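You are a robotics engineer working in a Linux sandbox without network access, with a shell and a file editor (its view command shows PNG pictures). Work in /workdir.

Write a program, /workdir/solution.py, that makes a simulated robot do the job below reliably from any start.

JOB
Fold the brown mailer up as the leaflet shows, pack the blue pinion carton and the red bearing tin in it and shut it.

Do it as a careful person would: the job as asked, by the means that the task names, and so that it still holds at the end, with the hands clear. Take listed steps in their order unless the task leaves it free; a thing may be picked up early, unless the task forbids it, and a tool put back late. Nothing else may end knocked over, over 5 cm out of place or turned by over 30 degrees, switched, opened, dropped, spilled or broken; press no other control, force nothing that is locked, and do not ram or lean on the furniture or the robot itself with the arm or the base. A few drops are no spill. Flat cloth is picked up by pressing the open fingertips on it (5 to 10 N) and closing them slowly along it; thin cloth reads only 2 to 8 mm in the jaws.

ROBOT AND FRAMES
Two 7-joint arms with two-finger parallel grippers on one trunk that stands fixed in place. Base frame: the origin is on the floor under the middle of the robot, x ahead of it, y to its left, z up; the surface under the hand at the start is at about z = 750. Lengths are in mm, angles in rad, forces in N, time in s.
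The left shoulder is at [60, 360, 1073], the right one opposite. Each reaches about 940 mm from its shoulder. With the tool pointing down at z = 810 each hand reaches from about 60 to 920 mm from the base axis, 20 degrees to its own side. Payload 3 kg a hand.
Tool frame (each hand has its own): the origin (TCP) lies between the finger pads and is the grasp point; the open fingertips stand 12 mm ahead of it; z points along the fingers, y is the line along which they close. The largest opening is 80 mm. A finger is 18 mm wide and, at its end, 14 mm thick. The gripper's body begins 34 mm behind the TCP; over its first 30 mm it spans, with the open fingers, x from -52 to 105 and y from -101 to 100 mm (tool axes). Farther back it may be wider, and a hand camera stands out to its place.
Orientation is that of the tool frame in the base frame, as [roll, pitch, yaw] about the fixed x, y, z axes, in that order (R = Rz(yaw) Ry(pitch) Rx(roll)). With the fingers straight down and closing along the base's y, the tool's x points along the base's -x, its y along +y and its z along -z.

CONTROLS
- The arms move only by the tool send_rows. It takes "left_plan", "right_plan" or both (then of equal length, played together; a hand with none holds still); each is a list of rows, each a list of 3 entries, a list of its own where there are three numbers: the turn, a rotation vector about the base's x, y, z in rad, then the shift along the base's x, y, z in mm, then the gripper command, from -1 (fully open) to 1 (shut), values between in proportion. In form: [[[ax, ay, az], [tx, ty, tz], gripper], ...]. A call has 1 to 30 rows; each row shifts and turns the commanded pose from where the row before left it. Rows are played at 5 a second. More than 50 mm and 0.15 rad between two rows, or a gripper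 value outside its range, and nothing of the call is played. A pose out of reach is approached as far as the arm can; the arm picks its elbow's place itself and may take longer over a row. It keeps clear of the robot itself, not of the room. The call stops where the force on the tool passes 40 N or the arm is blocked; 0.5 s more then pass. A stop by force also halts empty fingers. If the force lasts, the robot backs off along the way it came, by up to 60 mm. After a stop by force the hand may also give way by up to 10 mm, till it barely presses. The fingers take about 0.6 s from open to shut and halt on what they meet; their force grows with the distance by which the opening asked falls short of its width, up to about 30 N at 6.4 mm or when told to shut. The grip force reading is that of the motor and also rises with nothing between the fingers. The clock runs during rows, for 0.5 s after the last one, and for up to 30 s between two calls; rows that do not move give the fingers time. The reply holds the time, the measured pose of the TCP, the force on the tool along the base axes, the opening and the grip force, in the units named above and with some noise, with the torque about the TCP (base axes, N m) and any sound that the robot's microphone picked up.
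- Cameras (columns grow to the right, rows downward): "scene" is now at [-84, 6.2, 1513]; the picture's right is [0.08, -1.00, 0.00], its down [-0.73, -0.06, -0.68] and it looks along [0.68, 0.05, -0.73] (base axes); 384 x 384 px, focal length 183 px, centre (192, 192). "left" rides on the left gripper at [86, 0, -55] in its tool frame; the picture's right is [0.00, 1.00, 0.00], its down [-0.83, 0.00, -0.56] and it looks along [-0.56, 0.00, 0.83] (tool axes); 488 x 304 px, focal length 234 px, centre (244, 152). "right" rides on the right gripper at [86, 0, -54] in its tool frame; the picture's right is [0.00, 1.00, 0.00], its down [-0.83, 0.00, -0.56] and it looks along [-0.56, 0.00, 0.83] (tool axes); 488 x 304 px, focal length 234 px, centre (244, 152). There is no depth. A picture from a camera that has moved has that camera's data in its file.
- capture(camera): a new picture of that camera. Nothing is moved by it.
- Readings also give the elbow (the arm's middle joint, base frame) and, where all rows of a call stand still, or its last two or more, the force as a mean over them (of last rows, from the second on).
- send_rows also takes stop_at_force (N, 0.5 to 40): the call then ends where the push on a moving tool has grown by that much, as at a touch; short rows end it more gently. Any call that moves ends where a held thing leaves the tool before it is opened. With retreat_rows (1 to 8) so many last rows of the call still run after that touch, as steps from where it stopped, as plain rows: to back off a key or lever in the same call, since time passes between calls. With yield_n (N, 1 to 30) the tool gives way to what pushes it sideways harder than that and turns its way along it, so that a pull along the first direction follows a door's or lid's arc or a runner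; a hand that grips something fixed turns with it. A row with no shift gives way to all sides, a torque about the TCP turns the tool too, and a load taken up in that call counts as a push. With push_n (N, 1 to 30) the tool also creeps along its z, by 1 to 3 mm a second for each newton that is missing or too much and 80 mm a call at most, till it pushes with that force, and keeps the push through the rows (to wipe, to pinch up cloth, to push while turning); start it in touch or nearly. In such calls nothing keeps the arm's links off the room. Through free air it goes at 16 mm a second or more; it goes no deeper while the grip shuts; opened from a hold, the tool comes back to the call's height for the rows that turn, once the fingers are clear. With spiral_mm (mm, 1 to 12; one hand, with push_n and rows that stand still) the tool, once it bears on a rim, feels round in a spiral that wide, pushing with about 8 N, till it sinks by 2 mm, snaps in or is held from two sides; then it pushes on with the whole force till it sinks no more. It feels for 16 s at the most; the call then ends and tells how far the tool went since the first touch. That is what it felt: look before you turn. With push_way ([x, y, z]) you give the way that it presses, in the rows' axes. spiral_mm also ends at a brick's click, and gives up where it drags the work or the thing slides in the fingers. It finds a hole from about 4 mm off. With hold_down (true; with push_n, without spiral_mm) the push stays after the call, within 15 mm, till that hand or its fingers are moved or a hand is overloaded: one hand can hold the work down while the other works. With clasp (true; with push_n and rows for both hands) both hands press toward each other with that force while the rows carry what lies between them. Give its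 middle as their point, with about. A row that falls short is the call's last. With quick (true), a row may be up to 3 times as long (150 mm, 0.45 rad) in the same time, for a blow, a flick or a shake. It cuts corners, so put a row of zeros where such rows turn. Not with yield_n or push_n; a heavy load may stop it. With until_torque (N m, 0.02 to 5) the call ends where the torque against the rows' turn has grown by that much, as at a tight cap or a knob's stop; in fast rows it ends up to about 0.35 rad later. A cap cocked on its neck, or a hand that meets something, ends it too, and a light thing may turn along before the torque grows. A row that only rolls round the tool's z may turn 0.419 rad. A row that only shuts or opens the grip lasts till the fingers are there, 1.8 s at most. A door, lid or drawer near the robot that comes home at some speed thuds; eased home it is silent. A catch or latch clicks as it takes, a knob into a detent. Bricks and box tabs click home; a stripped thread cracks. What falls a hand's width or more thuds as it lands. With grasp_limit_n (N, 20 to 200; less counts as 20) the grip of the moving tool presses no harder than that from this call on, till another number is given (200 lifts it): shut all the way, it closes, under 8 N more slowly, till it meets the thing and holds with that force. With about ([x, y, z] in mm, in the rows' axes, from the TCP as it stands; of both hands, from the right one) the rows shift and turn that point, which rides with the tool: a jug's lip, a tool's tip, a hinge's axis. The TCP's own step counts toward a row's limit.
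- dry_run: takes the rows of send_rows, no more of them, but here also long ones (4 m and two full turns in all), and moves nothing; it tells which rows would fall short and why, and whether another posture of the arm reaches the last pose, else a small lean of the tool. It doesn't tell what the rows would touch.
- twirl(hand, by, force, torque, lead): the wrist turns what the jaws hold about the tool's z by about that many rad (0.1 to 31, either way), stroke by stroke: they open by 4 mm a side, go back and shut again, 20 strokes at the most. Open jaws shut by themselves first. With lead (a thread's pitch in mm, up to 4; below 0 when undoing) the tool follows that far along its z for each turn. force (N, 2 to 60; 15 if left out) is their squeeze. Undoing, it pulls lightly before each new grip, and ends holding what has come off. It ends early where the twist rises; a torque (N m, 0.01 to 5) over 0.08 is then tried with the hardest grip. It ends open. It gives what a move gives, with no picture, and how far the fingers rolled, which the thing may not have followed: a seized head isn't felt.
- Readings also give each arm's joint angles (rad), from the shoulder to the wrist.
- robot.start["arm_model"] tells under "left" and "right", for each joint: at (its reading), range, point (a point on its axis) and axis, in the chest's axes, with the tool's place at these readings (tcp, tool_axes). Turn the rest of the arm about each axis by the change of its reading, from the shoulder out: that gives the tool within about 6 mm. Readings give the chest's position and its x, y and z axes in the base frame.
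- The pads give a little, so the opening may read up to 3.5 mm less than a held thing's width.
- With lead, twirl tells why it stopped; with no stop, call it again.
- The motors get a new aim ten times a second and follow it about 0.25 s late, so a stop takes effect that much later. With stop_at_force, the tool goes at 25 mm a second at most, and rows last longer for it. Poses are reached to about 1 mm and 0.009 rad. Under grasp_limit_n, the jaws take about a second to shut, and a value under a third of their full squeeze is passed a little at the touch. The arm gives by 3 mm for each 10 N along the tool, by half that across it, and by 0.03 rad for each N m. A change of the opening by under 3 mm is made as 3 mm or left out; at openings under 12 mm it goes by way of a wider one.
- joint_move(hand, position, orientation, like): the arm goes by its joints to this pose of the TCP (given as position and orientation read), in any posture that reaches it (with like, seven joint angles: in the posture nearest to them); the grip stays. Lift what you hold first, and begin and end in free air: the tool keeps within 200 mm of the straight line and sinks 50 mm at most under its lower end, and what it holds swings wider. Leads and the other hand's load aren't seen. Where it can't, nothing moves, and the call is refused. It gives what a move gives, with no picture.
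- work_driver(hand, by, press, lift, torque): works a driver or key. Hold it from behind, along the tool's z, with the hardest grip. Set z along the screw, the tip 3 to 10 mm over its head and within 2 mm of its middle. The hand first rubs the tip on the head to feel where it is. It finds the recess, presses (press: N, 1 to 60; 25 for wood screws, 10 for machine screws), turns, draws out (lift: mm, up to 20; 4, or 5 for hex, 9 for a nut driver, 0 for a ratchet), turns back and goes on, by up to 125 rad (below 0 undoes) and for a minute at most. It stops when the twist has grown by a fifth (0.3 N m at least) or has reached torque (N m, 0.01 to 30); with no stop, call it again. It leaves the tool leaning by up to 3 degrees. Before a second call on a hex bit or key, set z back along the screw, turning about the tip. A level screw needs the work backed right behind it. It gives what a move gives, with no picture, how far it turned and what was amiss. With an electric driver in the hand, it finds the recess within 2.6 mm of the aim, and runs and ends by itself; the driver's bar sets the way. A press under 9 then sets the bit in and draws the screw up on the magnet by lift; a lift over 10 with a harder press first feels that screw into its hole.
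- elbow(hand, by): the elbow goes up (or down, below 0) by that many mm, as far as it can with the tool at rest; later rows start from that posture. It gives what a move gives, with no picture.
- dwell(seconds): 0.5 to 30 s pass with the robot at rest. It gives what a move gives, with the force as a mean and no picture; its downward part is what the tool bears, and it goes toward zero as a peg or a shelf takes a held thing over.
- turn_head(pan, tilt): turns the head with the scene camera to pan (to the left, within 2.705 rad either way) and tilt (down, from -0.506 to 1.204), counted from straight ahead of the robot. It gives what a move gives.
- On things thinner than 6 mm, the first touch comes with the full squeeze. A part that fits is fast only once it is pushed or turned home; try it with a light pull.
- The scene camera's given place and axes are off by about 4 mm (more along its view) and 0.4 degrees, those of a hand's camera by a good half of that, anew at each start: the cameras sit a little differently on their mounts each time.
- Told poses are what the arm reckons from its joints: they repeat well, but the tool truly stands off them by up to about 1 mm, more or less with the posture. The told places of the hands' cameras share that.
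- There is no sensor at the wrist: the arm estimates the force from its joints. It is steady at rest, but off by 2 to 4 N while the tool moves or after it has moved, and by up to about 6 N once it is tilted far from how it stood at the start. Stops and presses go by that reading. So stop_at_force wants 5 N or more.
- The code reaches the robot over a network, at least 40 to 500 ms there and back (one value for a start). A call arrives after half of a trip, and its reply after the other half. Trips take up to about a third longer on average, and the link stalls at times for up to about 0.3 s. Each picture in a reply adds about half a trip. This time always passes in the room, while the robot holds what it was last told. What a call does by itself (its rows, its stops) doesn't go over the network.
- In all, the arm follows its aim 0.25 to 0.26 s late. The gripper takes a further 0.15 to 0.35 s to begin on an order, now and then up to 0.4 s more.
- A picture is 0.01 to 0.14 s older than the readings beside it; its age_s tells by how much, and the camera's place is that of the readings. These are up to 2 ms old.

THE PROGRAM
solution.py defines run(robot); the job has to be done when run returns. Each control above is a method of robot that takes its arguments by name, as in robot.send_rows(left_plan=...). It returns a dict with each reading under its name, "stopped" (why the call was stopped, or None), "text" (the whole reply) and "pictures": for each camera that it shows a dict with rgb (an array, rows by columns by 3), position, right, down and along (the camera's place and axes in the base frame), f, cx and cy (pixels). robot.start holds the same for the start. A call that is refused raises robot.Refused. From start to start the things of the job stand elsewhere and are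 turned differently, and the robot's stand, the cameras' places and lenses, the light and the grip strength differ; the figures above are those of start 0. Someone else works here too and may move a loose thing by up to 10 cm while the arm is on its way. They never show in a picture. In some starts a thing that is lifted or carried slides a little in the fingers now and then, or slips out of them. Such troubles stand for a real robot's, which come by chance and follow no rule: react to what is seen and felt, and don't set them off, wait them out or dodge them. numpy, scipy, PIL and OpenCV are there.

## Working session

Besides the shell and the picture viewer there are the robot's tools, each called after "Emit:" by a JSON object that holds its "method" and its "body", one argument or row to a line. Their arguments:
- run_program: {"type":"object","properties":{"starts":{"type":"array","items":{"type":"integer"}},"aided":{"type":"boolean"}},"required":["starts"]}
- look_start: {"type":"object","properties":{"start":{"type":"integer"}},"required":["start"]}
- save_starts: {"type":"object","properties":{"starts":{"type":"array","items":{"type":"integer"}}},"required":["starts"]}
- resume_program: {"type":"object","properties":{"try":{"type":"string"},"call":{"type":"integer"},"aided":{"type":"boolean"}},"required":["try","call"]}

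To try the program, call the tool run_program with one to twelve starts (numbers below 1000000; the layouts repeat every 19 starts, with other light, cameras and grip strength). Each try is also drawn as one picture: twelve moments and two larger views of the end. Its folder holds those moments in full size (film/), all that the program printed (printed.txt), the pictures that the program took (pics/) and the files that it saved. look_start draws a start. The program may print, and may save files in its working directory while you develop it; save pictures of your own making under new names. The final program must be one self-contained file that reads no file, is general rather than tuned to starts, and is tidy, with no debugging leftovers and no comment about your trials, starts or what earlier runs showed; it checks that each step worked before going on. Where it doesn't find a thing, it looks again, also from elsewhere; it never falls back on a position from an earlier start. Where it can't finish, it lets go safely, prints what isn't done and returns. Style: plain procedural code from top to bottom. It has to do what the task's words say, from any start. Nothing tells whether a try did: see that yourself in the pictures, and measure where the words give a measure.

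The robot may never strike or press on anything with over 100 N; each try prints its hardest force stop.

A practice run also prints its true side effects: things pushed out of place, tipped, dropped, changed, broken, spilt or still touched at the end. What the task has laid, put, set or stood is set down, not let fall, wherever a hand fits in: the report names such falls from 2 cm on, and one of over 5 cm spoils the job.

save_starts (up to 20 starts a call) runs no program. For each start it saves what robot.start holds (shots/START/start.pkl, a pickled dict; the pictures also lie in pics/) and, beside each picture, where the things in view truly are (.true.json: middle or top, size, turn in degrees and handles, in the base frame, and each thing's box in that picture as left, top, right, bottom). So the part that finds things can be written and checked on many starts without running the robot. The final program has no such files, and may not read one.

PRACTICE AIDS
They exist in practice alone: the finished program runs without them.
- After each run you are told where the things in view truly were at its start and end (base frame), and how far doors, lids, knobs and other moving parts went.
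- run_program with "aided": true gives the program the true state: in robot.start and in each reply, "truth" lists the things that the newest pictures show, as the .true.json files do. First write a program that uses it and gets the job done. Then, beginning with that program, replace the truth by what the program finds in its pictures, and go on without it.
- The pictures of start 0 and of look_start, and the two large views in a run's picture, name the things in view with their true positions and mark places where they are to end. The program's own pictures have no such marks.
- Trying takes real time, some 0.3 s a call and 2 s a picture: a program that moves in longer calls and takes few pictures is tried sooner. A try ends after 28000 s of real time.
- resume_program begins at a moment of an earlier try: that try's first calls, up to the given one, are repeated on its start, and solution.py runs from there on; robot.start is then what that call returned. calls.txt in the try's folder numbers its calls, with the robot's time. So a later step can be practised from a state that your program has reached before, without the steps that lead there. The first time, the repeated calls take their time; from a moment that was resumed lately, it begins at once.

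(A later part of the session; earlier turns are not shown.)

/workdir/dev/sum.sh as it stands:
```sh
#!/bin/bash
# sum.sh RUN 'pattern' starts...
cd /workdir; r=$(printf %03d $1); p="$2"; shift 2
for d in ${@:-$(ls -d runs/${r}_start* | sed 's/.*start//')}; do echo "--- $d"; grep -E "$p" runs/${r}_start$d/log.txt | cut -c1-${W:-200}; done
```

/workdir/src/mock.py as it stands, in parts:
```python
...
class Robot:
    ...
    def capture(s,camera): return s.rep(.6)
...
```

```bash
cd /workdir; W=170 dev/sum.sh 41 "LOOK|GLANCE|OVERRIDE|ITEM|SURVEY|STUCK|REFUSED|STOP|==|reach" 5 | grep -v "hold_floor"
```

```text
--- 5
== 0 finding the things call 0 t=0
SURVEY [433.9  -7.6  -3.9] d [0.1 0.3 0.1] [-1.25, -0.18, 0.76, -0.14, -0.08, -0.03, -0.53] [3.16, -0.75, 2.36, -0.06, -0.17, -0.03, -0.52]
== 1 raising the front wall call 21 t=44
23 LOOK fold_front l 0.1s d(0.1 0.5 0.1)n12 moved 0.2
31 LOOK fold_front l 0.1s d(-0.0 0.6 0.1)n13 moved 0.3
39 GLANCE front 22 20.6
50 LOOK fold_front lr 0.3s d(0.2 0.3 0.1)n8 moved 1.8
== 2 bringing the blank within reach call 50 t=108
53 ITEM blue pinion carton [537.1 270.   21.1] ([538.0, 269.0, 759.0], 21.0, 0)
53 ITEM red bearing tin [ 535.5 -203.2   -0. ] ([535.0, -203.0, 758.0], -56.0, 0)
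55 LOOK slide l 0.1s d(0.3 -0.3 0.1)n8 moved 0.7
58 LOOK approach r 0.1s d(-0.6 -1.9 0.2)n13 F=74+0 moved 1.8
61 LOOK slide l 0.1s d(0.4 -0.4 0.1)n13 F=87+1 moved 1.5
63 LOOK slide l 0.1s d(0.1 -0.2 -0.0)n13 F=87+1 moved 0.7
== 3 raising the back wall call 66 t=138
68 LOOK fold_back l 0.1s d(-0.1 0.6 0.0)n13 F=74-2 moved 1.0
77 LOOK fold_back l 0.1s d(-0.3 -0.1 0.3)n13 F=74-2 moved 0.6
87 GLANCE tuck -4 2.5
95 GLANCE tuck 4 25.8
   OVERRIDE
106 LOOK fold_back l 0.1s d(0.2 1.2 0.3)n11 F=74-2 B=36-1 t=22-1 moved 3.3
121 LOOK fold_back l 0.2s d(0.2 0.1 0.1)n10 F=74+0 B=69-1 L=-40+0 t=21-1 moved 2.4
== 4 turning the ears in call 121 t=261
125 LOOK approach ls 1.1s d(0.5 -20.0 0.5)n12 F=74+2 B=69-1 L=-40+3 moved 20.4
   OVERRIDE
130 LOOK fold_ears r 0.1s d(0.1 0.4 0.1)n11 F=87+1 B=66-1 L=-42+1 moved 1.9
144 LOOK fold_ears r 0.2s d(0.5 -1.0 0.1)n11 F=87+1 B=62+0 rfe=88+0 rbe=89-2 moved 2.3
153 LOOK approach rs 1.1s d(0.8 -17.9 0.0)n12 F=75+2 B=62+3 rfe=88+0 rbe=89-2 moved 17.1
   OVERRIDE
158 LOOK fold_ears l 0.1s d(-0.1 -0.0 0.0)n11 F=87+0 B=62-1 rfe=88+0 rbe=89-1 moved 0.7
172 LOOK fold_ears l 0.2s d(0.5 0.3 0.2)n11 F=87+0 B=61+0 lfe=88-3 lbe=90-1 rfe=88+1 rbe=89-1 moved 1.2
== 5 rolling the left side wall call 172 t=387
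174 LOOK raise_side l 0.1s d(0.3 0.1 0.2)n13 F=87-0 B=61+0 L=-48-1 lfe=88-4 lbe=90-2 rfe=88+1 rbe=89-1 moved 0.3
176 pry t=397 l p[-27. 225.  12.] F[-0.  1.  0.] g12 STOP stopped in row 6 (left hand): the force on the tool passed its limit at 40 N (the readings are from after the  |
183 GLANCE left inner wall 24 23.4
189 LOOK raise_side l 0.2s d(-0.0 1.1 -0.1)n13 F=87-0 B=61-1 L=-47+0 lfe=88-4 lbe=90-2 lT=9+3 lI=90-3 rfe=88+1 rbe=89-1 moved 1.0
201 LOOK raise_side l 0.2s d(0.1 2.1 -0.1)n13 F=87+0 B=61+1 lfe=88-4 lbe=90-2 lO=49+0 lT=7+3 lI=37-4 rfe=88+1 rbe=89-0 moved 1.2
208 LOOK fold_left_side rl 0.2s d(0.3 -0.2 -0.0)n7 lfe=88-4 lbe=90-1 lO=49-1 lT=7+4 lI=37-3 rfe=88+2 rbe=89-0 moved 2.6
227 roll_side t=516 l p[-0. 80. 35.] F[ 1. -0. -1.] g16 STOP stopped in row 7 (left hand): the held thing left the tool; the commanded pose is now the measured one | F=89
242 LOOK fold_left_side r 0.1s d(0.0 0.2 0.0)n10 F=89+1 B=89+0 L=-48-1 t=21+2 lfe=89-6 lbe=89-1 lO=90+1 lT=86+4 lI=93-3 rbe=88+0 moved 2.6
== 6 rolling the right side wall call 242 t=542
246 LOOK approach ls 1.1s d(1.6 -18.5 0.0)n11 F=89-0 B=89-0 L=-48-0 lfe=89-6 lbe=89-1 lO=90+1 lT=86+4 lI=93-3 rfe=88+1 rbe=88+0 moved 18.8
   OVERRIDE
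251 LOOK raise_side r 0.1s d(1.1 0.8 -0.3)n12 F=89-2 B=89+0 L=-47-1 lO=90+0 lT=86+0 lI=93-0 rfe=88-1 rbe=88-0 moved 0.9
259 GLANCE right inner wall 27 24.0
265 LOOK raise_side r 0.2s d(1.9 -0.5 -0.6)n12 F=87-0 B=88+1 L=-47+1 lO=90+0 lT=85+1 lI=94-1 rfe=88-1 rbe=88-1 rT=9-1 rI=90+2 moved 2.5
277 LOOK raise_side r 0.2s d(0.6 -1.2 -0.1)n10 F=87+0 B=88-0 lfe=89+0 lbe=89+0 lO=90+1 lT=85+1 lI=94-1 rfe=88-1 rbe=89-1 rI=36-2 moved 2.4
303 LOOK fold_right_side lr 0.2s d(0.5 -0.0 0.4)n7 lfe=89-0 lbe=89+0 lO=90-1 lT=85+1 lI=94-1 rfe=89-2 rbe=89-1 rO=90+0 rT=93-3 rI=86+4 moved 2.8
== 7 packing the pinion carton call 303 t=685
308 ITEM blue pinion carton None ([538.0, 269.0, 759.0], 21.0, 0)
   OVERRIDE
310 LOOK pack lr 0.2s d(0.7 -0.5 0.2)n6 lbe=89-0 lO=90-1 lT=85+1 lI=94-1 rbe=89-2 rO=90+0 rT=93-3 moved 0.7
313 ITEM blue pinion carton [537.4 269.1  21.4] ([538.0, 269.0, 759.0], 21.0, 0)
315 ITEM blue pinion carton [537.3 269.2  21.1] ([538.0, 269.0, 759.0], 21.0, 0)
321 ITEM blue pinion carton None ([436.0, 28.0, 841.0], 1.0, 0)
   OVERRIDE
327 ITEM blue pinion carton [436.   26.9   0.3] ([436.0, 26.0, 762.0], 1.0, 0)
== 8 packing the bearing tin call 327 t=732
332 ITEM red bearing tin None ([535.0, -203.0, 758.0], -56.0, 0)
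   OVERRIDE
334 LOOK pack lr 0.2s d(0.9 -0.4 0.2)n6 lbe=89-0 lO=90-1 lT=85+1 lI=94-1 rbe=89-2 rO=90+1 rT=93-3 moved 0.2
337 ITEM red bearing tin [ 534.7 -202.6   -0. ] ([535.0, -203.0, 758.0], -56.0, 0)
339 ITEM red bearing tin [ 534.7 -202.6   -0. ] ([535.0, -203.0, 758.0], -56.0, 0)
345 ITEM red bearing tin [438.1 -28.1   0. ] ([437.0, -30.0, 841.0], -146.0, 5)
351 ITEM red bearing tin [435.1 -26.5  -0. ] ([435.0, -29.0, 761.0], -146.0, 0)
== 9 folding the lid's flaps call 351 t=778
354 LOOK fold_lid_flaps l 0.1s d(0.1 0.3 -0.2)n9 F=89+0 B=89+1 L=-47-2 t=20+3 lfe=89-0 lbe=89-0 lO=90-1 lT=85+1 lI=94-1 rT=93-3 moved 1.4
358 LOOK approach rs 1.2s d(0.9 -12.9 -0.5)n11 F=89+0 B=89+1 L=-47-1 lO=90-0 lT=85+1 rfe=89-2 rbe=89-2 rO=90-0 rT=93-3 rI=86+4 moved 13.7
   OVERRIDE
362 LOOK fold_lid_flaps l 0.1s d(0.1 -0.4 -0.3)n11 F=89-1 B=89+0 L=-47+2 lO=90-0 lT=85+0 lI=94-2 rbe=89+0 rO=90+1 rT=93+0 rI=86-0 moved 2.4
377 LOOK fold_wing r 0.2s d(0.4 -2.5 0.8)n8 F=89-0 B=91-2 t=43+0 lO=90-1 lT=85+0 lI=95-2 rbe=90-0 rT=93+0 rI=87-0 moved 3.6
387 LOOK fold_wing r 0.2s d(0.9 -1.8 -0.1)n9 F=90-0 B=91-2 t=43-1 lfe=89-0 lO=90-1 lT=85+0 lI=95-2 rbe=90-0 rT=92+0 rw=90-1 moved 1.8
398 LOOK fold_wing l 0.2s d(1.8 0.0 -0.5)n10 F=90-0 B=91-1 L=-3+3 t=45-5 lO=90-0 lT=84+0 lI=95-2 rO=90+1 rT=92+0 rI=87-1 rw=90-1 moved 1.9
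408 LOOK fold_wing l 0.2s d(1.9 0.1 0.0)n10 F=90-0 B=91-1 L=-3+3 t=45-3 lO=90-0 lT=84+0 lw=92-2 rfe=89-0 rO=90+0 rT=92+1 rI=87-1 rw=90-2 moved 0.6
419 LOOK fold_lid_flaps lr 0.3s d(1.0 -0.0 0.2)n7 L=-6+3 t=50-4 lfe=89-0 lO=90-1 lT=84+0 lI=95-2 lw=91-2 rfe=89+0 rO=90+0 rT=92+0 rI=87-1 rw=90-0 moved 6.1
== 10 shutting the lid call 419 t=931
430 shut_lid t=961 r p[-18. -15.  91.] F[-1.  0.  3.] g54 STOP stopped in row 10 (left hand): the force on the tool passed its limit at 40 N (the readings are from after 
442 LOOK shut_lid lr 0.5s d(0.7 0.0 0.1)n11 F=89+0 B=91-1 L=92-1 t=88-0 lfe=89-0 lO=90-2 lT=84+1 lI=96-3 lw=91-2 rO=90-0 rT=92+1 rI=88-1 rw=90-0 moved 3.5
```

View /workdir/runs/041_start5/film.png

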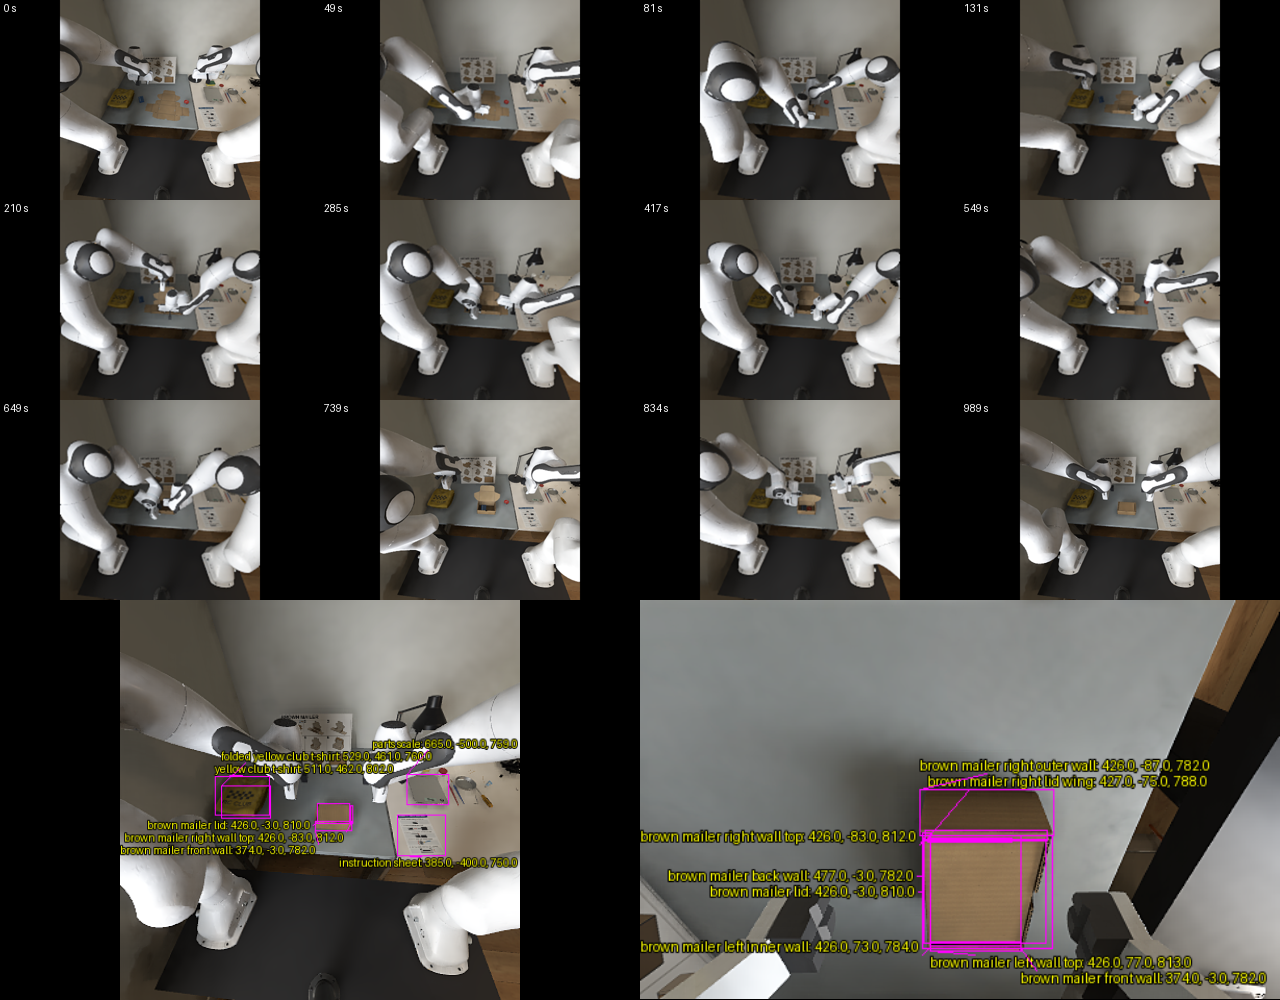

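```bash
cd /workdir; for s in 0 1 4; do echo "--- $s"; grep -B1 -E "OVERRIDE|STUCK|REFUSED" runs/041_start$s/log.txt | grep -vE "OVERRIDE|^--" | cut -c1-150; grep -E "STOP|reach|GLANCE" runs/041_start$s/log.txt | grep -v == | cut -c1-160;  done; sed -n '/== 4/,$p' runs/041_start0/log.txt | cut -c1-170 | tail -75 | head -50
```

```text
--- 0
61 LOOK approach r 0.1s d(1.2 -3.5 0.4)n12 F=75+1 moved 4.7
132 LOOK approach lslr 2.9s d(1.8 0.4 0.0)n11 F=75+1 B=68+1 L=-39-1 LOST
156 ears_in t=273 l p[ 20. 160. 199.] F[ 1. -0.  1.] g80 | rfe=86 rbe=89 | [-2.  1.  1.] y-0 t0
157 REFUSED joint_move it found no way there; nothing moved
160 LOOK approach rs 1.1s d(-1.0 -7.3 0.2)n10 F=75+4 B=60+2 rfe=86+1 rbe=89-1 moved 6.6
220 LOOK fold_ears ls 1.4s d(0.7 -1.5 -0.1)n12 F=75+3 B=61+2 L=-46-5 lbe=1+87 rfe=86+1 rbe=88+1 moved 107.5
STUCK the left ears do not stay in
42 GLANCE front 23 22.4
89 GLANCE tuck 3 9.6
98 GLANCE tuck 23 25.3
107 fold_back t=175 l p[172.  40. 140.] F[ 0. -2.  2.] g40 STOP stopped in row 1 (right hand): the force on the tool passed its limit at 40 N (the readings are 
161 take_front t=277 r p[-61. -71. 144.] F[-1. -1.  0.] g60 STOP stopped in row 1 (right hand): the arm was blocked (arm near the robot's body); the commanded p
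162 take_front t=278 r p[-61. -71. 144.] F[-1. -1.  0.] g60 STOP stopped in row 1 (right hand): the arm was blocked (arm near the robot's body); the commanded p
163 take_front t=278 r p[-61. -71. 144.] F[-1. -1.  0.] g60 STOP stopped in row 1 (right hand): the arm was blocked (arm near the robot's body); the commanded p
164 take_front t=279 r p[-61. -71. 144.] F[-1. -1.  0.] g60 STOP stopped in row 1 (right hand): the arm was blocked (arm near the robot's body); the commanded p
165 take_front t=280 r p[-61. -71. 144.] F[-1. -1.  0.] g45 STOP stopped in row 1 (right hand): the arm was blocked (arm near the robot's body); the commanded p
166 take_front t=280 r p[-61. -71. 144.] F[-1. -1.  0.] g45 STOP stopped in row 1 (right hand): the arm was blocked (arm near the robot's body); the commanded p
167 take_front t=281 r p[-61. -71. 144.] F[-1. -1.  0.] g45 STOP stopped in row 1 (right hand): the arm was blocked (arm near the robot's body); the commanded p
168 take_front t=282 r p[-61. -71. 144.] F[-1. -1.  0.] g45 STOP stopped in row 1 (right hand): the arm was blocked (arm near the robot's body); the commanded p
169 hold_front t=283 r p[-61. -71. 143.] F[ 0. -1. -2.] g0 STOP stopped in row 3 (right hand): the arm was blocked (arm near the robot's body); the commanded po
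170 hold_front t=284 r p[-61. -71. 143.] F[ 0. -1. -2.] g0 STOP stopped in row 2 (right hand): the arm was blocked (arm near the robot's body); the commanded po
171 hold_front t=285 r p[-62. -71. 142.] F[ 1.  0. -1.] g0 STOP stopped in row 2 (right hand): the arm was blocked (arm near the robot's body); the commanded po
173 fold_ears.J t=286 l p[ 22. 158. 199.] F[ 1.  0. -0.] g80 STOP stopped (right hand): the arm was blocked (arm near the robot's body); the commanded pose is n
178 fold_ear t=294 l p[-69. 144.  48.] F[ 0. -3.  0.] g0 STOP stopped in row 7 (right hand): the arm was blocked (arm near the robot's body); the commanded pose
180 fold_ear t=296 l p[-69. 145.  48.] F[ 1. -3.  1.] g0 STOP stopped in row 1 (right hand): the arm was blocked (arm near the robot's body); the commanded pose
182 fold_ear t=297 l p[-69. 145.  48.] F[ 1. -3.  1.] g0 STOP stopped in row 1 (right hand): the arm was blocked (arm near the robot's body); the commanded pose
184 fold_ear t=299 l p[-69. 145.  48.] F[ 1. -3.  1.] g0 STOP stopped in row 1 (right hand): the arm was blocked (arm near the robot's body); the commanded pose
186 fold_ear t=300 l p[-69. 145.  48.] F[ 1. -3.  1.] g0 STOP stopped in row 1 (right hand): the arm was blocked (arm near the robot's body); the commanded pose
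188 fold_ear t=302 l p[-69. 145.  48.] F[ 1. -3.  1.] g0 STOP stopped in row 1 (right hand): the arm was blocked (arm near the robot's body); the commanded pose
190 fold_ear t=303 l p[-69. 145.  48.] F[ 1. -3.  1.] g0 STOP stopped in row 1 (right hand): the arm was blocked (arm near the robot's body); the commanded pose
192 fold_ear t=305 l p[-69. 145.  48.] F[ 1. -3.  1.] g0 STOP stopped in row 1 (right hand): the arm was blocked (arm near the robot's body); the commanded pose
195 fold_ear t=310 l p[-69. 145.  48.] F[ 1. -3.  1.] g0 STOP stopped in row 1 (right hand): the arm was blocked (arm near the robot's body); the commanded pose
197 fold_ear t=311 l p[-69. 145.  48.] F[ 1. -3.  1.] g0 STOP stopped in row 1 (right hand): the arm was blocked (arm near the robot's body); the commanded pose
199 fold_ear t=313 l p[-69. 145.  48.] F[ 1. -3.  1.] g0 STOP stopped in row 1 (right hand): the arm was blocked (arm near the robot's body); the commanded pose
201 fold_ear t=314 l p[-69. 145.  48.] F[ 1. -3.  1.] g0 STOP stopped in row 1 (right hand): the arm was blocked (arm near the robot's body); the commanded pose
203 fold_ear t=316 l p[-69. 145.  48.] F[ 1. -3.  1.] g0 STOP stopped in row 1 (right hand): the arm was blocked (arm near the robot's body); the commanded pose
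205 fold_ear t=317 l p[-69. 145.  48.] F[ 1. -3.  1.] g0 STOP stopped in row 1 (right hand): the arm was blocked (arm near the robot's body); the commanded pose
207 fold_ear t=319 l p[-69. 145.  48.] F[ 1. -3.  1.] g0 STOP stopped in row 1 (right hand): the arm was blocked (arm near the robot's body); the commanded pose
209 fold_ear t=320 l p[-69. 145.  48.] F[ 1. -3.  1.] g0 STOP stopped in row 1 (right hand): the arm was blocked (arm near the robot's body); the commanded pose
211 fold_ear.J t=322 l p[-69. 145.  48.] F[ 1. -3.  1.] g0 STOP stopped (right hand): the arm was blocked (arm near the robot's body); the commanded pose is now
225 let_go t=348 r p[-33.  25. 140.] F[ 1. -0.  0.] g30 STOP stopped in row 1 (right hand): the arm was blocked (arm near the robot's body); the commanded pose 
--- 1
130 LOOK approach ls 1.1s d(-6.6 1.2 -0.1)n12 F=73+9 B=69-1 L=-40-2 moved 6.4
158 LOOK approach rs 1.1s d(-4.6 -0.5 0.2)n13 F=74+6 B=61-1 rfe=87+1 rbe=88-4 moved 5.2
262 LOOK approach lslr 2.9s d(-0.5 0.4 0.1)n11 F=89+1 B=88+0 L=-46-1 lfe=89-6 lbe=89-2 lO=90+0 lT=91-1 lI=88+2 rfe=83+5 rbe=85+2 LOST
326 LOOK pack lr 0.3s d(0.2 0.3 -0.1)n7 lfe=89-0 lO=90-2 lT=90+1 lI=89-1 rfe=89-10 rO=90+1 rT=89+1 rI=90+0 moved 1.0
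374 LOOK approach rs 1.3s d(-2.5 0.3 1.1)n11 F=89+0 B=89+0 L=-46-1 lO=90-1 lT=90-0 rfe=89-0 rbe=89-11 rO=90-1 rT=89+0 rI=90-0 moved 3.9
458 LOOK shut_lid lr 0.5s d(-0.2 0.8 -0.1)n10 F=90+0 B=91-0 L=81-1 t=98-11 lfe=89-1 lO=90-2 lT=89+1 lI=90-1 lw=89-0 rO=90+1 rT=88+1 rw=89+0 moved 1.5
STUCK the lid does not stay shut
42 GLANCE front 22 20.2
91 GLANCE tuck 5 12.5
100 GLANCE tuck 22 24.9
188 GLANCE left inner wall 4 5.4
196 GLANCE left inner wall 24 23.0
240 roll_side t=451 l p[-0. 80. 35.] F[-0. -0.  4.] g15 STOP stopped in row 6 (left hand): the held thing left the tool; the commanded pose is now the measured 
275 GLANCE right inner wall 26 23.7
446 shut_lid t=835 r p[-23. -15.  89.] F[0. 1. 3.] g50 STOP stopped in row 15 (right hand): the held thing left the tool; the commanded pose is now the measured
--- 4
145 LOOK approach lslr 3.1s d(-0.8 -0.9 0.0)n12 F=74+1 B=69-0 L=-40+0 LOST
175 LOOK approach rslr 2.7s d(-0.6 -0.2 0.4)n10 F=74+1 B=61-0 rfe=87+2 rbe=88-2 LOST
276 LOOK approach lslr 2.9s d(-0.4 -0.6 -0.1)n11 F=89+1 B=89-0 L=-48-0 lfe=89-5 lbe=89-1 lO=90+1 lT=86+4 lI=94-3 rfe=86+3 rbe=86+2 LOST
378 ITEM red bearing tin None ([460.0, -73.0, 835.0], 150.0, 5)
39 GLANCE front 9 7.1
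49 GLANCE front 25 23.4
97 GLANCE tuck -0 -0.1
105 GLANCE tuck 2 8.2
113 GLANCE tuck 25 26.7
204 GLANCE left inner wall 24 23.1
209 raise_side t=382 l p[-30. 186.  68.] F[-2.  1. -1.] g12 STOP stopped in row 9 (left hand): the arm was blocked (forearm on something outside); the commanded
211 raise_side t=384 l p[-30. 187.  69.] F[-2.  1.  1.] g12 STOP stopped in row 2 (left hand): the arm was blocked; the commanded pose is now the measured one |
252 roll_side t=461 l p[ 0. 78. 38.] F[ 1.  0. -0.] g16 STOP stopped in row 4 (left hand): the held thing left the tool; the commanded pose is now the measured 
254 roll_side t=463 l p[-0. 79. 35.] F[-0.  1. -0.] g16 STOP stopped in row 3 (left hand): the held thing left the tool; the commanded pose is now the measured 
292 GLANCE right inner wall 27 22.9
463 shut_lid t=843 r p[-22. -14.  90.] F[-2. -2.  1.] g49 STOP stopped in row 15 (right hand): the held thing left the tool; the commanded pose is now the measu
153 let_front t=267 l p[-55.  56.  54.] F[ 1. -1.  0.] g40 | F=75 B=60 rfe=86 rbe=89 | [-2.  1.  1.] y-0 t0
154 let_front t=268 l p[-55.  87. 144.] F[ 1. -6.  1.] g40 | F=75 B=60 rfe=86 rbe=89 | [-2.  1.  1.] y-0 t0
155 ears_in.J t=272 l p[ 21. 160. 200.] F[0. 1. 0.] g40 | rfe=86 rbe=89 | [-2.  1.  1.] y-0 t0
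156 ears_in t=273 l p[ 20. 160. 199.] F[ 1. -0.  1.] g80 | rfe=86 rbe=89 | [-2.  1.  1.] y-0 t0
157 REFUSED joint_move it found no way there; nothing moved
158 approach t=275 r p[-63. -70. 144.] F[-1. -1.  0.] g60 | F=75 B=60 rfe=86 rbe=89 | [-2.  1.  1.] y-0 t0
160 LOOK approach rs 1.1s d(-1.0 -7.3 0.2)n10 F=75+4 B=60+2 rfe=86+1 rbe=89-1 moved 6.6
   OVERRIDE
161 take_front t=277 r p[-61. -71. 144.] F[-1. -1.  0.] g60 STOP stopped in row 1 (right hand): the arm was blocked (arm near the robot's body); the commanded pose is now
162 take_front t=278 r p[-61. -71. 144.] F[-1. -1.  0.] g60 STOP stopped in row 1 (right hand): the arm was blocked (arm near the robot's body); the commanded pose is now
163 take_front t=278 r p[-61. -71. 144.] F[-1. -1.  0.] g60 STOP stopped in row 1 (right hand): the arm was blocked (arm near the robot's body); the commanded pose is now
164 take_front t=279 r p[-61. -71. 144.] F[-1. -1.  0.] g60 STOP stopped in row 1 (right hand): the arm was blocked (arm near the robot's body); the commanded pose is now
165 take_front t=280 r p[-61. -71. 144.] F[-1. -1.  0.] g45 STOP stopped in row 1 (right hand): the arm was blocked (arm near the robot's body); the commanded pose is now
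166 take_front t=280 r p[-61. -71. 144.] F[-1. -1.  0.] g45 STOP stopped in row 1 (right hand): the arm was blocked (arm near the robot's body); the commanded pose is now
167 take_front t=281 r p[-61. -71. 144.] F[-1. -1.  0.] g45 STOP stopped in row 1 (right hand): the arm was blocked (arm near the robot's body); the commanded pose is now
168 take_front t=282 r p[-61. -71. 144.] F[-1. -1.  0.] g45 STOP stopped in row 1 (right hand): the arm was blocked (arm near the robot's body); the commanded pose is now
169 hold_front t=283 r p[-61. -71. 143.] F[ 0. -1. -2.] g0 STOP stopped in row 3 (right hand): the arm was blocked (arm near the robot's body); the commanded pose is now 
170 hold_front t=284 r p[-61. -71. 143.] F[ 0. -1. -2.] g0 STOP stopped in row 2 (right hand): the arm was blocked (arm near the robot's body); the commanded pose is now 
171 hold_front t=285 r p[-62. -71. 142.] F[ 1.  0. -1.] g0 STOP stopped in row 2 (right hand): the arm was blocked (arm near the robot's body); the commanded pose is now 
172 hold_front t=286 r p[-61. -71. 140.] F[ 1. -2. -0.] g0 | F=75 B=60 rfe=86 rbe=89 | [ 0. -0.  1.] y-0 t0
173 fold_ears.J t=286 l p[ 22. 158. 199.] F[ 1.  0. -0.] g80 STOP stopped (right hand): the arm was blocked (arm near the robot's body); the commanded pose is now the mea
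174 fold_ears t=287 l p[ 20. 160. 200.] F[-1.  1. -1.] g80 | F=75 B=60 rfe=86 rbe=89 | [ 0. -0.  1.] y-0 t0
175 LOOK fold_ears l 0.1s d(0.8 0.0 -0.4)n10 F=75+2 B=60-1 rfe=86-0 rbe=89+1 moved 1.2
176 fold_ear.J t=290 l p[-69. 165. 150.] F[ 1. -1.  2.] g80 | F=75 B=60 rfe=86 rbe=89 | [-1. -0.  1.] y0 t0
177 fold_ear t=292 l p[-69. 165. 150.] F[ 2. -1.  1.] g0 | F=75 B=60 rfe=86 rbe=89 | [-1. -0.  1.] y0 t0
178 fold_ear t=294 l p[-69. 144.  48.] F[ 0. -3.  0.] g0 STOP stopped in row 7 (right hand): the arm was blocked (arm near the robot's body); the commanded pose is now th
179 fold_ear t=295 r p[-61. -71. 140.] F[ 0.  1. -0.] g0 | F=75 B=60 rfe=86 rbe=89 | [ 2. -5.  2.] y2 t0
180 fold_ear t=296 l p[-69. 145.  48.] F[ 1. -3.  1.] g0 STOP stopped in row 1 (right hand): the arm was blocked (arm near the robot's body); the commanded pose is now th
181 fold_ear t=296 r p[-61. -71. 140.] F[ 0.  1. -0.] g0 | F=75 B=60 rfe=86 rbe=89 | [ 2. -5.  2.] y2 t0
182 fold_ear t=297 l p[-69. 145.  48.] F[ 1. -3.  1.] g0 STOP stopped in row 1 (right hand): the arm was blocked (arm near the robot's body); the commanded pose is now th
183 fold_ear t=298 r p[-61. -71. 140.] F[ 0.  1. -0.] g0 | F=75 B=60 rfe=86 rbe=89 | [ 2. -5.  2.] y2 t0
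184 fold_ear t=299 l p[-69. 145.  48.] F[ 1. -3.  1.] g0 STOP stopped in row 1 (right hand): the arm was blocked (arm near the robot's body); the commanded pose is now th
185 fold_ear t=300 r p[-61. -71. 140.] F[ 0.  1. -0.] g0 | F=75 B=60 rfe=86 rbe=89 | [ 2. -5.  2.] y2 t0
186 fold_ear t=300 l p[-69. 145.  48.] F[ 1. -3.  1.] g0 STOP stopped in row 1 (right hand): the arm was blocked (arm near the robot's body); the commanded pose is now th
187 fold_ear t=301 r p[-61. -71. 140.] F[ 0.  1. -0.] g0 | F=75 B=60 rfe=86 rbe=89 | [ 2. -5.  2.] y2 t0
188 fold_ear t=302 l p[-69. 145.  48.] F[ 1. -3.  1.] g0 STOP stopped in row 1 (right hand): the arm was blocked (arm near the robot's body); the commanded pose is now th
189 fold_ear t=302 r p[-61. -71. 140.] F[ 0.  1. -0.] g0 | F=75 B=60 rfe=86 rbe=89 | [ 2. -5.  2.] y2 t0
190 fold_ear t=303 l p[-69. 145.  48.] F[ 1. -3.  1.] g0 STOP stopped in row 1 (right hand): the arm was blocked (arm near the robot's body); the commanded pose is now th
191 fold_ear t=304 r p[-61. -71. 140.] F[ 0.  1. -0.] g0 | F=75 B=60 rfe=86 rbe=89 | [ 2. -5.  2.] y2 t0
192 fold_ear t=305 l p[-69. 145.  48.] F[ 1. -3.  1.] g0 STOP stopped in row 1 (right hand): the arm was blocked (arm near the robot's body); the commanded pose is now th
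193 fold_ear t=306 r p[-61. -71. 140.] F[ 0.  1. -0.] g0 | F=75 B=60 rfe=86 rbe=89 | [ 2. -5.  2.] y2 t0
194 fold_ear.W t=309 | F=75 B=60 rfe=86 rbe=89 | [ 2. -5.  2.] y2 t0
195 fold_ear t=310 l p[-69. 145.  48.] F[ 1. -3.  1.] g0 STOP stopped in row 1 (right hand): the arm was blocked (arm near the robot's body); the commanded pose is now th
196 fold_ear t=310 r p[-61. -71. 140.] F[ 0.  1. -0.] g0 | F=75 B=60 rfe=86 rbe=89 | [ 2. -5.  2.] y2 t0
197 fold_ear t=311 l p[-69. 145.  48.] F[ 1. -3.  1.] g0 STOP stopped in row 1 (right hand): the arm was blocked (arm near the robot's body); the commanded pose is now th
198 fold_ear t=312 r p[-61. -71. 140.] F[ 0.  1. -0.] g0 | F=75 B=60 rfe=86 rbe=89 | [ 2. -5.  2.] y2 t0
199 fold_ear t=313 l p[-69. 145.  48.] F[ 1. -3.  1.] g0 STOP stopped in row 1 (right hand): the arm was blocked (arm near the robot's body); the commanded pose is now th
200 fold_ear t=314 r p[-61. -71. 140.] F[ 0.  1. -0.] g0 | F=75 B=60 rfe=86 rbe=89 | [ 2. -5.  2.] y2 t0
201 fold_ear t=314 l p[-69. 145.  48.] F[ 1. -3.  1.] g0 STOP stopped in row 1 (right hand): the arm was blocked (arm near the robot's body); the commanded pose is now th
202 fold_ear t=315 r p[-61. -71. 140.] F[ 0.  1. -0.] g0 | F=75 B=60 rfe=86 rbe=89 | [ 2. -5.  2.] y2 t0
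```

```bash
cd /workdir; K=1 S=1.3 python3 dev/vl.py 41:5:95 41:5:125 41:5:308 41:5:321 41:5:332 41:5:358
```

```text
(no output)
```

View /tmp/v.png

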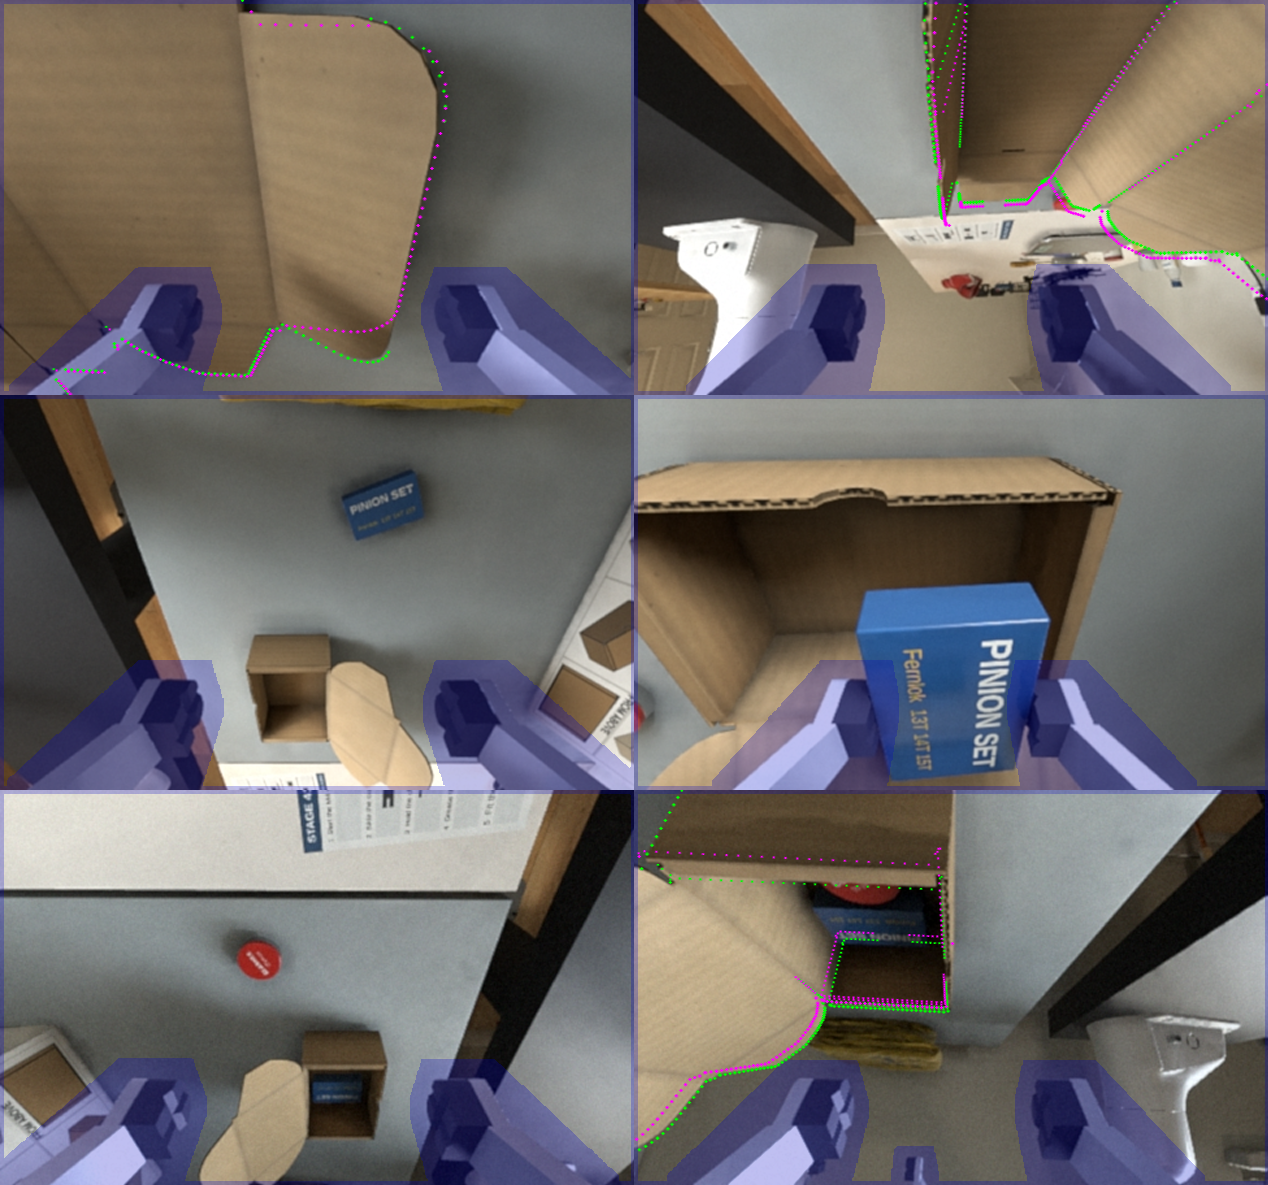

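```bash
cd /workdir; sed -n '/== 10/,$p' runs/041_start1/log.txt | sed -E 's/ (l|r)(fe|be|O|T|I)=[0-9]+//g' | cut -c1-150; sed -n '/== 10/,$p' runs/041_start4/log.txt | sed -E 's/ (l|r)(fe|be|O|T|I)=[0-9]+//g' | cut -c1-150 | tail -18 | head -13; grep -h ELBOW runs/041_start*/log.txt | sed -E 's/^([0-9]+ [a-zA-Z_.]+).*(ELBOW[0-9]+).*/\1 \2/' | tr '\n' ';' | cut -c1-1500; echo; sed -n '/^205 /,/^213 /p' runs/041_start4/log.txt | cut -c1-130
```

```text
== 10 shutting the lid call 435 t=806
436 shut_lid.J t=811 l p[  0. 134. 131.] F[-5.  1.  1.] g80 | F=90 B=91 L=-6 t=49 lw=89 rw=89 | [-1. -1.  1.] y-1 t0
437 shut_lid t=813 l p[  0. 133. 130.] F[-5.  1.  1.] g0 | F=90 B=91 L=-6 t=49 lw=89 rw=89 | [-1. -1.  1.] y-1 t0
438 shut_lid t=815 l p[ 0. 94. 75.] F[-1.  0.  0.] g0 | F=90 B=91 L=-6 t=49 lw=89 rw=89 | [-1. -1.  1.] y-1 t0
439 shut_lid t=817 l p[ 0. 94. 70.] F[-4.  1. 16.] g0 | F=90 B=91 L=-6 t=49 lw=89 rw=89 | [-1. -1.  1.] y-1 t0
440 shut_lid.J t=820 r p[ 89. -15. 277.] F[1. 2. 1.] g80 | F=90 B=91 L=-6 t=49 lw=89 rw=89 | [-1. -1.  1.] y-1 t0
441 shut_lid t=821 r p[ 89. -14. 227.] F[0. 1. 1.] g80 | F=90 B=91 L=-6 t=49 lw=89 rw=89 | [-1. -1.  1.] y-1 t0
442 shut_lid t=824 r p[ 22. -15. 172.] F[-0.  2.  6.] g80 | F=90 B=91 L=19 t=84 lw=89 rw=89 | [-1. -1.  1.] y-1 t0
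443 shut_lid t=827 r p[  2. -15. 126.] F[-3.  1.  4.] g80 | F=90 B=90 L=46 t=112 lw=89 rw=89 | [-1. -1.  1.] y-1 t0
444 shut_lid t=829 r p[ -5. -15. 104.] F[-4.  1.  6.] g80 | F=90 B=90 L=60 t=112 lw=89 rw=89 | [-1. -1.  1.] y-1 t0
445 shut_lid t=831 r p[ -9. -15.  93.] F[-4. -0.  4.] g80 | F=90 B=90 L=67 t=109 lw=89 rw=89 | [ 0. -1.  1.] y0 t0
446 shut_lid t=835 r p[-23. -15.  89.] F[0. 1. 3.] g50 STOP stopped in row 15 (right hand): the held thing left the tool; the commanded pose is now th
447 shut_lid t=836 l p[ 0. 94. 69.] F[-3.  3. 13.] g0 | F=90 L=66 t=110 lw=89 rw=89 | [ 1. -2.  1.] y0 t0
448 shut_lid t=837 r p[-23. -15.  89.] F[-1.  1.  5.] g50 | F=90 L=66 t=109 lw=89 rw=89 | [ 1. -2.  1.] y0 t0
449 shut_lid t=841 r p[-38. -14.  84.] F[2. 3. 4.] g80 | F=90 L=67 t=105 lw=89 rw=89 | [ 0. -2.  1.] y0 t0
450 shut_lid t=845 r p[-41. -14.  70.] F[-1. -3. 25.] g80 | F=90 L=81 t=97 lw=89 rw=89 | [ 0. -2.  1.] y0 t0
451 shut_lid t=846 r p[-42. -14. 141.] F[-1.  1. -0.] g80 | F=90 B=91 L=81 t=98 lw=89 rw=89 | [ 0. -2.  1.] y0 t0
452 release t=848 l p[ 0. 94. 77.] F[-2.  0. -0.] g0 | F=90 B=91 L=81 t=98 lw=89 rw=89 | [ 1. -2.  1.] y0 t0
453 release t=849 l p[ -1.  94. 177.] F[-2.  1.  0.] g0 | F=90 B=91 L=81 t=98 lw=89 rw=89 | [ 1. -2.  1.] y0 t0
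454 shut_lid.J t=852 l p[ 20. 160. 200.] F[-3.  1.  1.] g0 | F=90 B=91 L=81 t=98 lw=89 rw=89 | [ 1. -2.  1.] y0 t0
455 shut_lid t=854 l p[ 20. 160. 200.] F[-3.  1.  0.] g80 | F=90 B=91 L=81 t=98 lw=89 rw=89 | [ 1. -2.  1.] y0 t0
456 shut_lid.J t=856 r p[  20. -160.  200.] F[ 0.  3. -0.] g80 | L=81 t=98 lw=89 rw=89 | [ 1. -2.  1.] y0 t0
458 LOOK shut_lid lr 0.5s d(-0.2 0.8 -0.1)n10 F=90+0 B=91-0 L=81-1 t=98-11-1-2+1-1 lw=89-0+1+1 rw=89+0 moved 1.5
   OVERRIDE
STUCK the lid does not stay shut
459 let_go t=858 l p[ 20. 162. 200.] F[-2.  1.  1.] g80 | F=90 B=91 L=81 t=98 lw=89 rw=89 | [0. 0. 1.] y0 t0
460 let_go t=860 r p[  18. -158.  200.] F[0. 3. 0.] g80 | F=90 B=91 L=81 t=98 lw=89 rw=89 | [0. 0. 1.] y0 t0
461 let_go t=862 l p[ 20. 162. 240.] F[-1.  1. -0.] g80 | F=90 B=91 L=81 t=98 lw=89 rw=89 | [0. 0. 1.] y0 t0
462 let_go t=863 l p[ 20. 162. 240.] F[-1.  1. -0.] g80 | F=90 B=91 L=81 t=98 lw=89 rw=89 | [0. 0. 1.] y0 t0
463 let_go t=864 r p[  18. -158.  240.] F[-1.  1. -1.] g80 | F=90 B=91 L=81 t=98 lw=89 rw=89 | [0. 0. 1.] y0 t0
464 let_go t=865 r p[  18. -158.  240.] F[-1.  1. -1.] g80 | F=90 B=91 L=81 t=98 lw=89 rw=89 | [0. 0. 1.] y0 t0
457 shut_lid.J t=827 r p[ 89. -16. 277.] F[-1. -1. -0.] g80 | F=90 B=91 L=-6 t=49 lw=89 rw=90 | [-0.  1.  1.] y-0 t0
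458 shut_lid t=829 r p[ 89. -15. 227.] F[-0. -2. -0.] g80 | F=90 B=91 L=-6 t=49 lw=89 rw=90 | [-0.  1.  1.] y-0 t0
459 shut_lid t=833 r p[ 23. -15. 172.] F[-2. -3.  3.] g80 | F=90 B=91 L=19 t=85 lw=89 rw=90 | [-0.  1.  1.] y-0 t0
460 shut_lid t=836 r p[  2. -14. 126.] F[-5. -2.  2.] g80 | F=90 B=90 L=46 t=110 lw=89 rw=90 | [-0.  1.  1.] y-0 t0
461 shut_lid t=838 r p[ -5. -14. 104.] F[-4. -2.  1.] g80 | F=90 B=90 L=58 t=112 lw=89 rw=90 | [-0.  1.  1.] y-0 t0
462 shut_lid t=839 r p[ -8. -14.  93.] F[-2. -1.  1.] g80 | F=90 B=90 L=61 t=110 lw=89 rw=90 | [-0. -0.  1.] y-0 t0
463 shut_lid t=843 r p[-22. -14.  90.] F[-2. -2.  1.] g49 STOP stopped in row 15 (right hand): the held thing left the tool; the commanded pose is now
464 shut_lid t=844 l p[ 1. 95. 69.] F[-0.  4. 14.] g0 | F=90 L=66 t=111 lw=89 rw=90 | [ 1. -0.  1.] y-0 t0
465 shut_lid t=845 r p[-23. -14.  89.] F[-2. -1.  2.] g49 | F=90 L=66 t=110 lw=89 rw=90 | [ 1. -0.  1.] y-0 t0
466 shut_lid t=849 r p[-37. -15.  84.] F[-0. -0.  2.] g80 | F=90 L=68 t=105 lw=89 rw=90 | [ 1. -0.  1.] y-0 t0
467 shut_lid t=853 r p[-41. -15.  63.] F[-0. -3.  7.] g80 | F=89 L=92 t=88 lw=89 rw=90 | [ 1. -0.  1.] y-0 t0
468 shut_lid t=854 r p[-42. -15. 141.] F[-1. -1. -1.] g80 | F=89 B=91 L=92 t=88 lw=89 rw=90 | [ 1. -0.  1.] y-0 t0
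469 release t=856 l p[-0. 94. 76.] F[-1.  3. -2.] g0 | F=89 B=91 L=92 t=88 lw=89 rw=90 | [ 1. -1.  1.] y-0 t0

205 pry t=371 l p[-28. 224.  17.] F[-1.  2. -0.] g12 | F=87 B=60 L=-46 lfe=87 lbe=90 lI=23 rfe=87 rbe=88 | [1. 0. 1.] y-1 t0
206 raise_side t=374 l p[-29. 132.  46.] F[-1.  4. -1.] g12 | F=87 B=60 L=-46 lfe=87 lbe=90 lO=6 lT=12 lI=123 rfe=87 rbe=88 | [1. 
207 raise_side t=376 l p[-29. 112.  21.] F[-2.  4.  1.] g12 | F=87 B=60 L=-46 lfe=87 lbe=90 lT=21 lI=154 rfe=87 rbe=88 | [1. 0. 1.
208 raise_side.W t=379 | F=87 B=60 L=-46 lfe=87 lbe=90 lT=21 lI=154 rfe=87 rbe=88 | [1. 0. 1.] y-1 t0
209 raise_side t=382 l p[-30. 186.  68.] F[-2.  1. -1.] g12 STOP stopped in row 9 (left hand): the arm was blocked (forearm on som
210 raise_side t=382 r p[-53. -53.  52.] F[-0. -4.  8.] g3 | F=87 B=60 L=-46 lfe=87 lbe=90 lT=9 lI=89 rfe=87 rbe=88 | [1. 1. 1.] y
211 raise_side t=384 l p[-30. 187.  69.] F[-2.  1.  1.] g12 STOP stopped in row 2 (left hand): the arm was blocked; the commanded 
212 raise_side t=384 r p[-53. -52.  52.] F[-1. -1.  6.] g3 | F=87 B=60 L=-46 lfe=87 lbe=90 lT=9 lI=89 rfe=87 rbe=88 | [1. 1. 1.] y
213 raise_side t=387 l p[-28. 193. 152.] F[-1.  2. -1.] g12 | F=86 B=60 L=-46 lfe=87 lbe=90 lT=9 lI=89 rfe=87 rbe=88 | [1. 1. 1.] 
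```

```bash
cd /workdir; ls runs/041_start4 runs/041_start4/film | head -50 | tr '\n' ' '; sed -n '208,211p' runs/041_start4/calls.txt | cut -c1-400; grep -E "ITEM" runs/041_start1/log.txt; grep -c ELBOW runs/041_start*/log.txt; grep -E "^(41[0-9]|39[0-9]|38[0-9]) " runs/041_start1/log.txt | sed -E 's/ (l|r)(fe|be|O|T|I)=[-+0-9]+//g' | cut -c1-130 | awk 'NR%3==0'
```

```text
runs/041_start4: calls.txt film film.png log.txt looks.pkl pics printed.txt solution.py state10_452.pkl state1_21.pkl state2_60.pkl state3_76.pkl state4_139.pkl state5_194.pkl state6_269.pkl state7_336.pkl state8_360.pkl state9_384.pkl  runs/041_start4/film: 00_0s.png 01_44s.png 02_78s.png 03_118s.png 04_170s.png 05_247s.png 06_362s.png 07_494s.png 08_619s.png 09_694s.png 10_776s.png 11_864s.png 208 379.2 s dwell
209 381.5 s send_rows
210 382.5 s send_rows
211 383.5 s send_rows
56 ITEM blue pinion carton [690.3 266.1  13.1] ([690.0, 264.0, 759.0], 13.0, 0)
56 ITEM red bearing tin [ 605.  -179.1   -0. ] ([605.0, -180.0, 758.0], -111.0, 0)
324 ITEM blue pinion carton [690.1 266.1  13. ] ([690.0, 264.0, 759.0], 13.0, 0)
329 ITEM blue pinion carton [689.6 264.3  13.3] ([690.0, 264.0, 759.0], 13.0, 0)
331 ITEM blue pinion carton [689.2 264.3  13. ] ([690.0, 264.0, 759.0], 13.0, 0)
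337 ITEM blue pinion carton [499.8  53.7   1.1] ([485.0, 37.0, 842.0], 1.0, 0)
343 ITEM blue pinion carton [468.8  37.6   1.7] ([469.0, 36.0, 762.0], 1.0, 0)
348 ITEM red bearing tin [ 604.7 -178.3    0. ] ([605.0, -180.0, 758.0], -111.0, 0)
353 ITEM red bearing tin [ 604.  -178.3   -0. ] ([605.0, -180.0, 758.0], -111.0, 0)
355 ITEM red bearing tin [ 604.1 -178.5    0. ] ([605.0, -180.0, 758.0], -111.0, 0)
361 ITEM red bearing tin [485.  -17.7   0. ] ([484.0, -20.0, 840.0], 160.0, 5)
367 ITEM red bearing tin [482.8 -16.7  -0. ] ([483.0, -20.0, 761.0], 160.0, 0)
runs/041_start0/log.txt:0
runs/041_start1/log.txt:0
runs/041_start4/log.txt:0
runs/041_start5/log.txt:0
382 take_tuck t=706 l p[133.  55. 166.] F[-3.  3. -2.] g3 | F=89 B=89 L=-46 t=25 | [ 1. -0.  3.] y0 t2
385 swing_tuck t=713 l p[ 30.  55. 188.] F[-3. -1.  0.] g3 | F=88 B=91 L=-4 t=44 | [1. 1. 2.] y0 t1
388 let_front t=718 r p[-53. -56.  54.] F[0. 2. 2.] g40 | F=89 B=91 L=-2 t=44 | [1. 1. 1.] y0 t0
391 fold_wing.J t=724 r p[ 108. -200.  190.] F[-2.  2.  2.] g40 | F=89 B=91 L=-2 t=44 | [1. 1. 1.] y0 t0
394 fold_wing t=728 r p[ 107. -131.  121.] F[-1.  0.  2.] g55 | B=91 L=-2 t=44 | [-0.  1.  1.] y-0 t0
397 fold_wing t=735 r p[ 46. -67. 121.] F[-2. -3.  3.] g34 | F=89 B=91 L=-3 t=45 rw=134 | [-0.  1.  1.] y-0 t0
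410 let_tuck t=761 l p[ 30.  56. 186.] F[-5.  2. -0.] g50 | B=91 L=-4 t=46 rw=89 | [-2.  2.  1.] y1 t0
413 fold_wing t=766 l p[107. 200. 161.] F[-4. -1. -0.] g55 | F=90 B=91 L=-4 t=46 rw=89 | [-2.  2.  1.] y1 t0
416 fold_wing t=772 l p[ 49.  88. 121.] F[-3.  1.  1.] g55 | B=91 L=-4 t=46 lw=90 rw=89 | [-1. -0.  1.] y1 t0
419 fold_wing t=777 l p[ 46.  62. 121.] F[-5.  3. -0.] g24 | F=90 B=91 L=-4 t=46 lw=144 rw=89 | [ 0. -0.  2.] y0 t0
```

```bash
cd /workdir; cat > /tmp/probe.py <<'EOF'
def run(robot):
    s=robot.start
    for k in s:
        if k.startswith(('left_','right_')): print(k,s[k])
    print(s['text'][-600:])
    import pickle
    pics=[]
    for pan,tilt in ((0.9,0.5),(1.5,0.5)):
        robot.turn_head(pan=pan,tilt=tilt); robot.capture(camera='scene')
EOF
cp /tmp/probe.py solution.py
```

```text
(no output)
```

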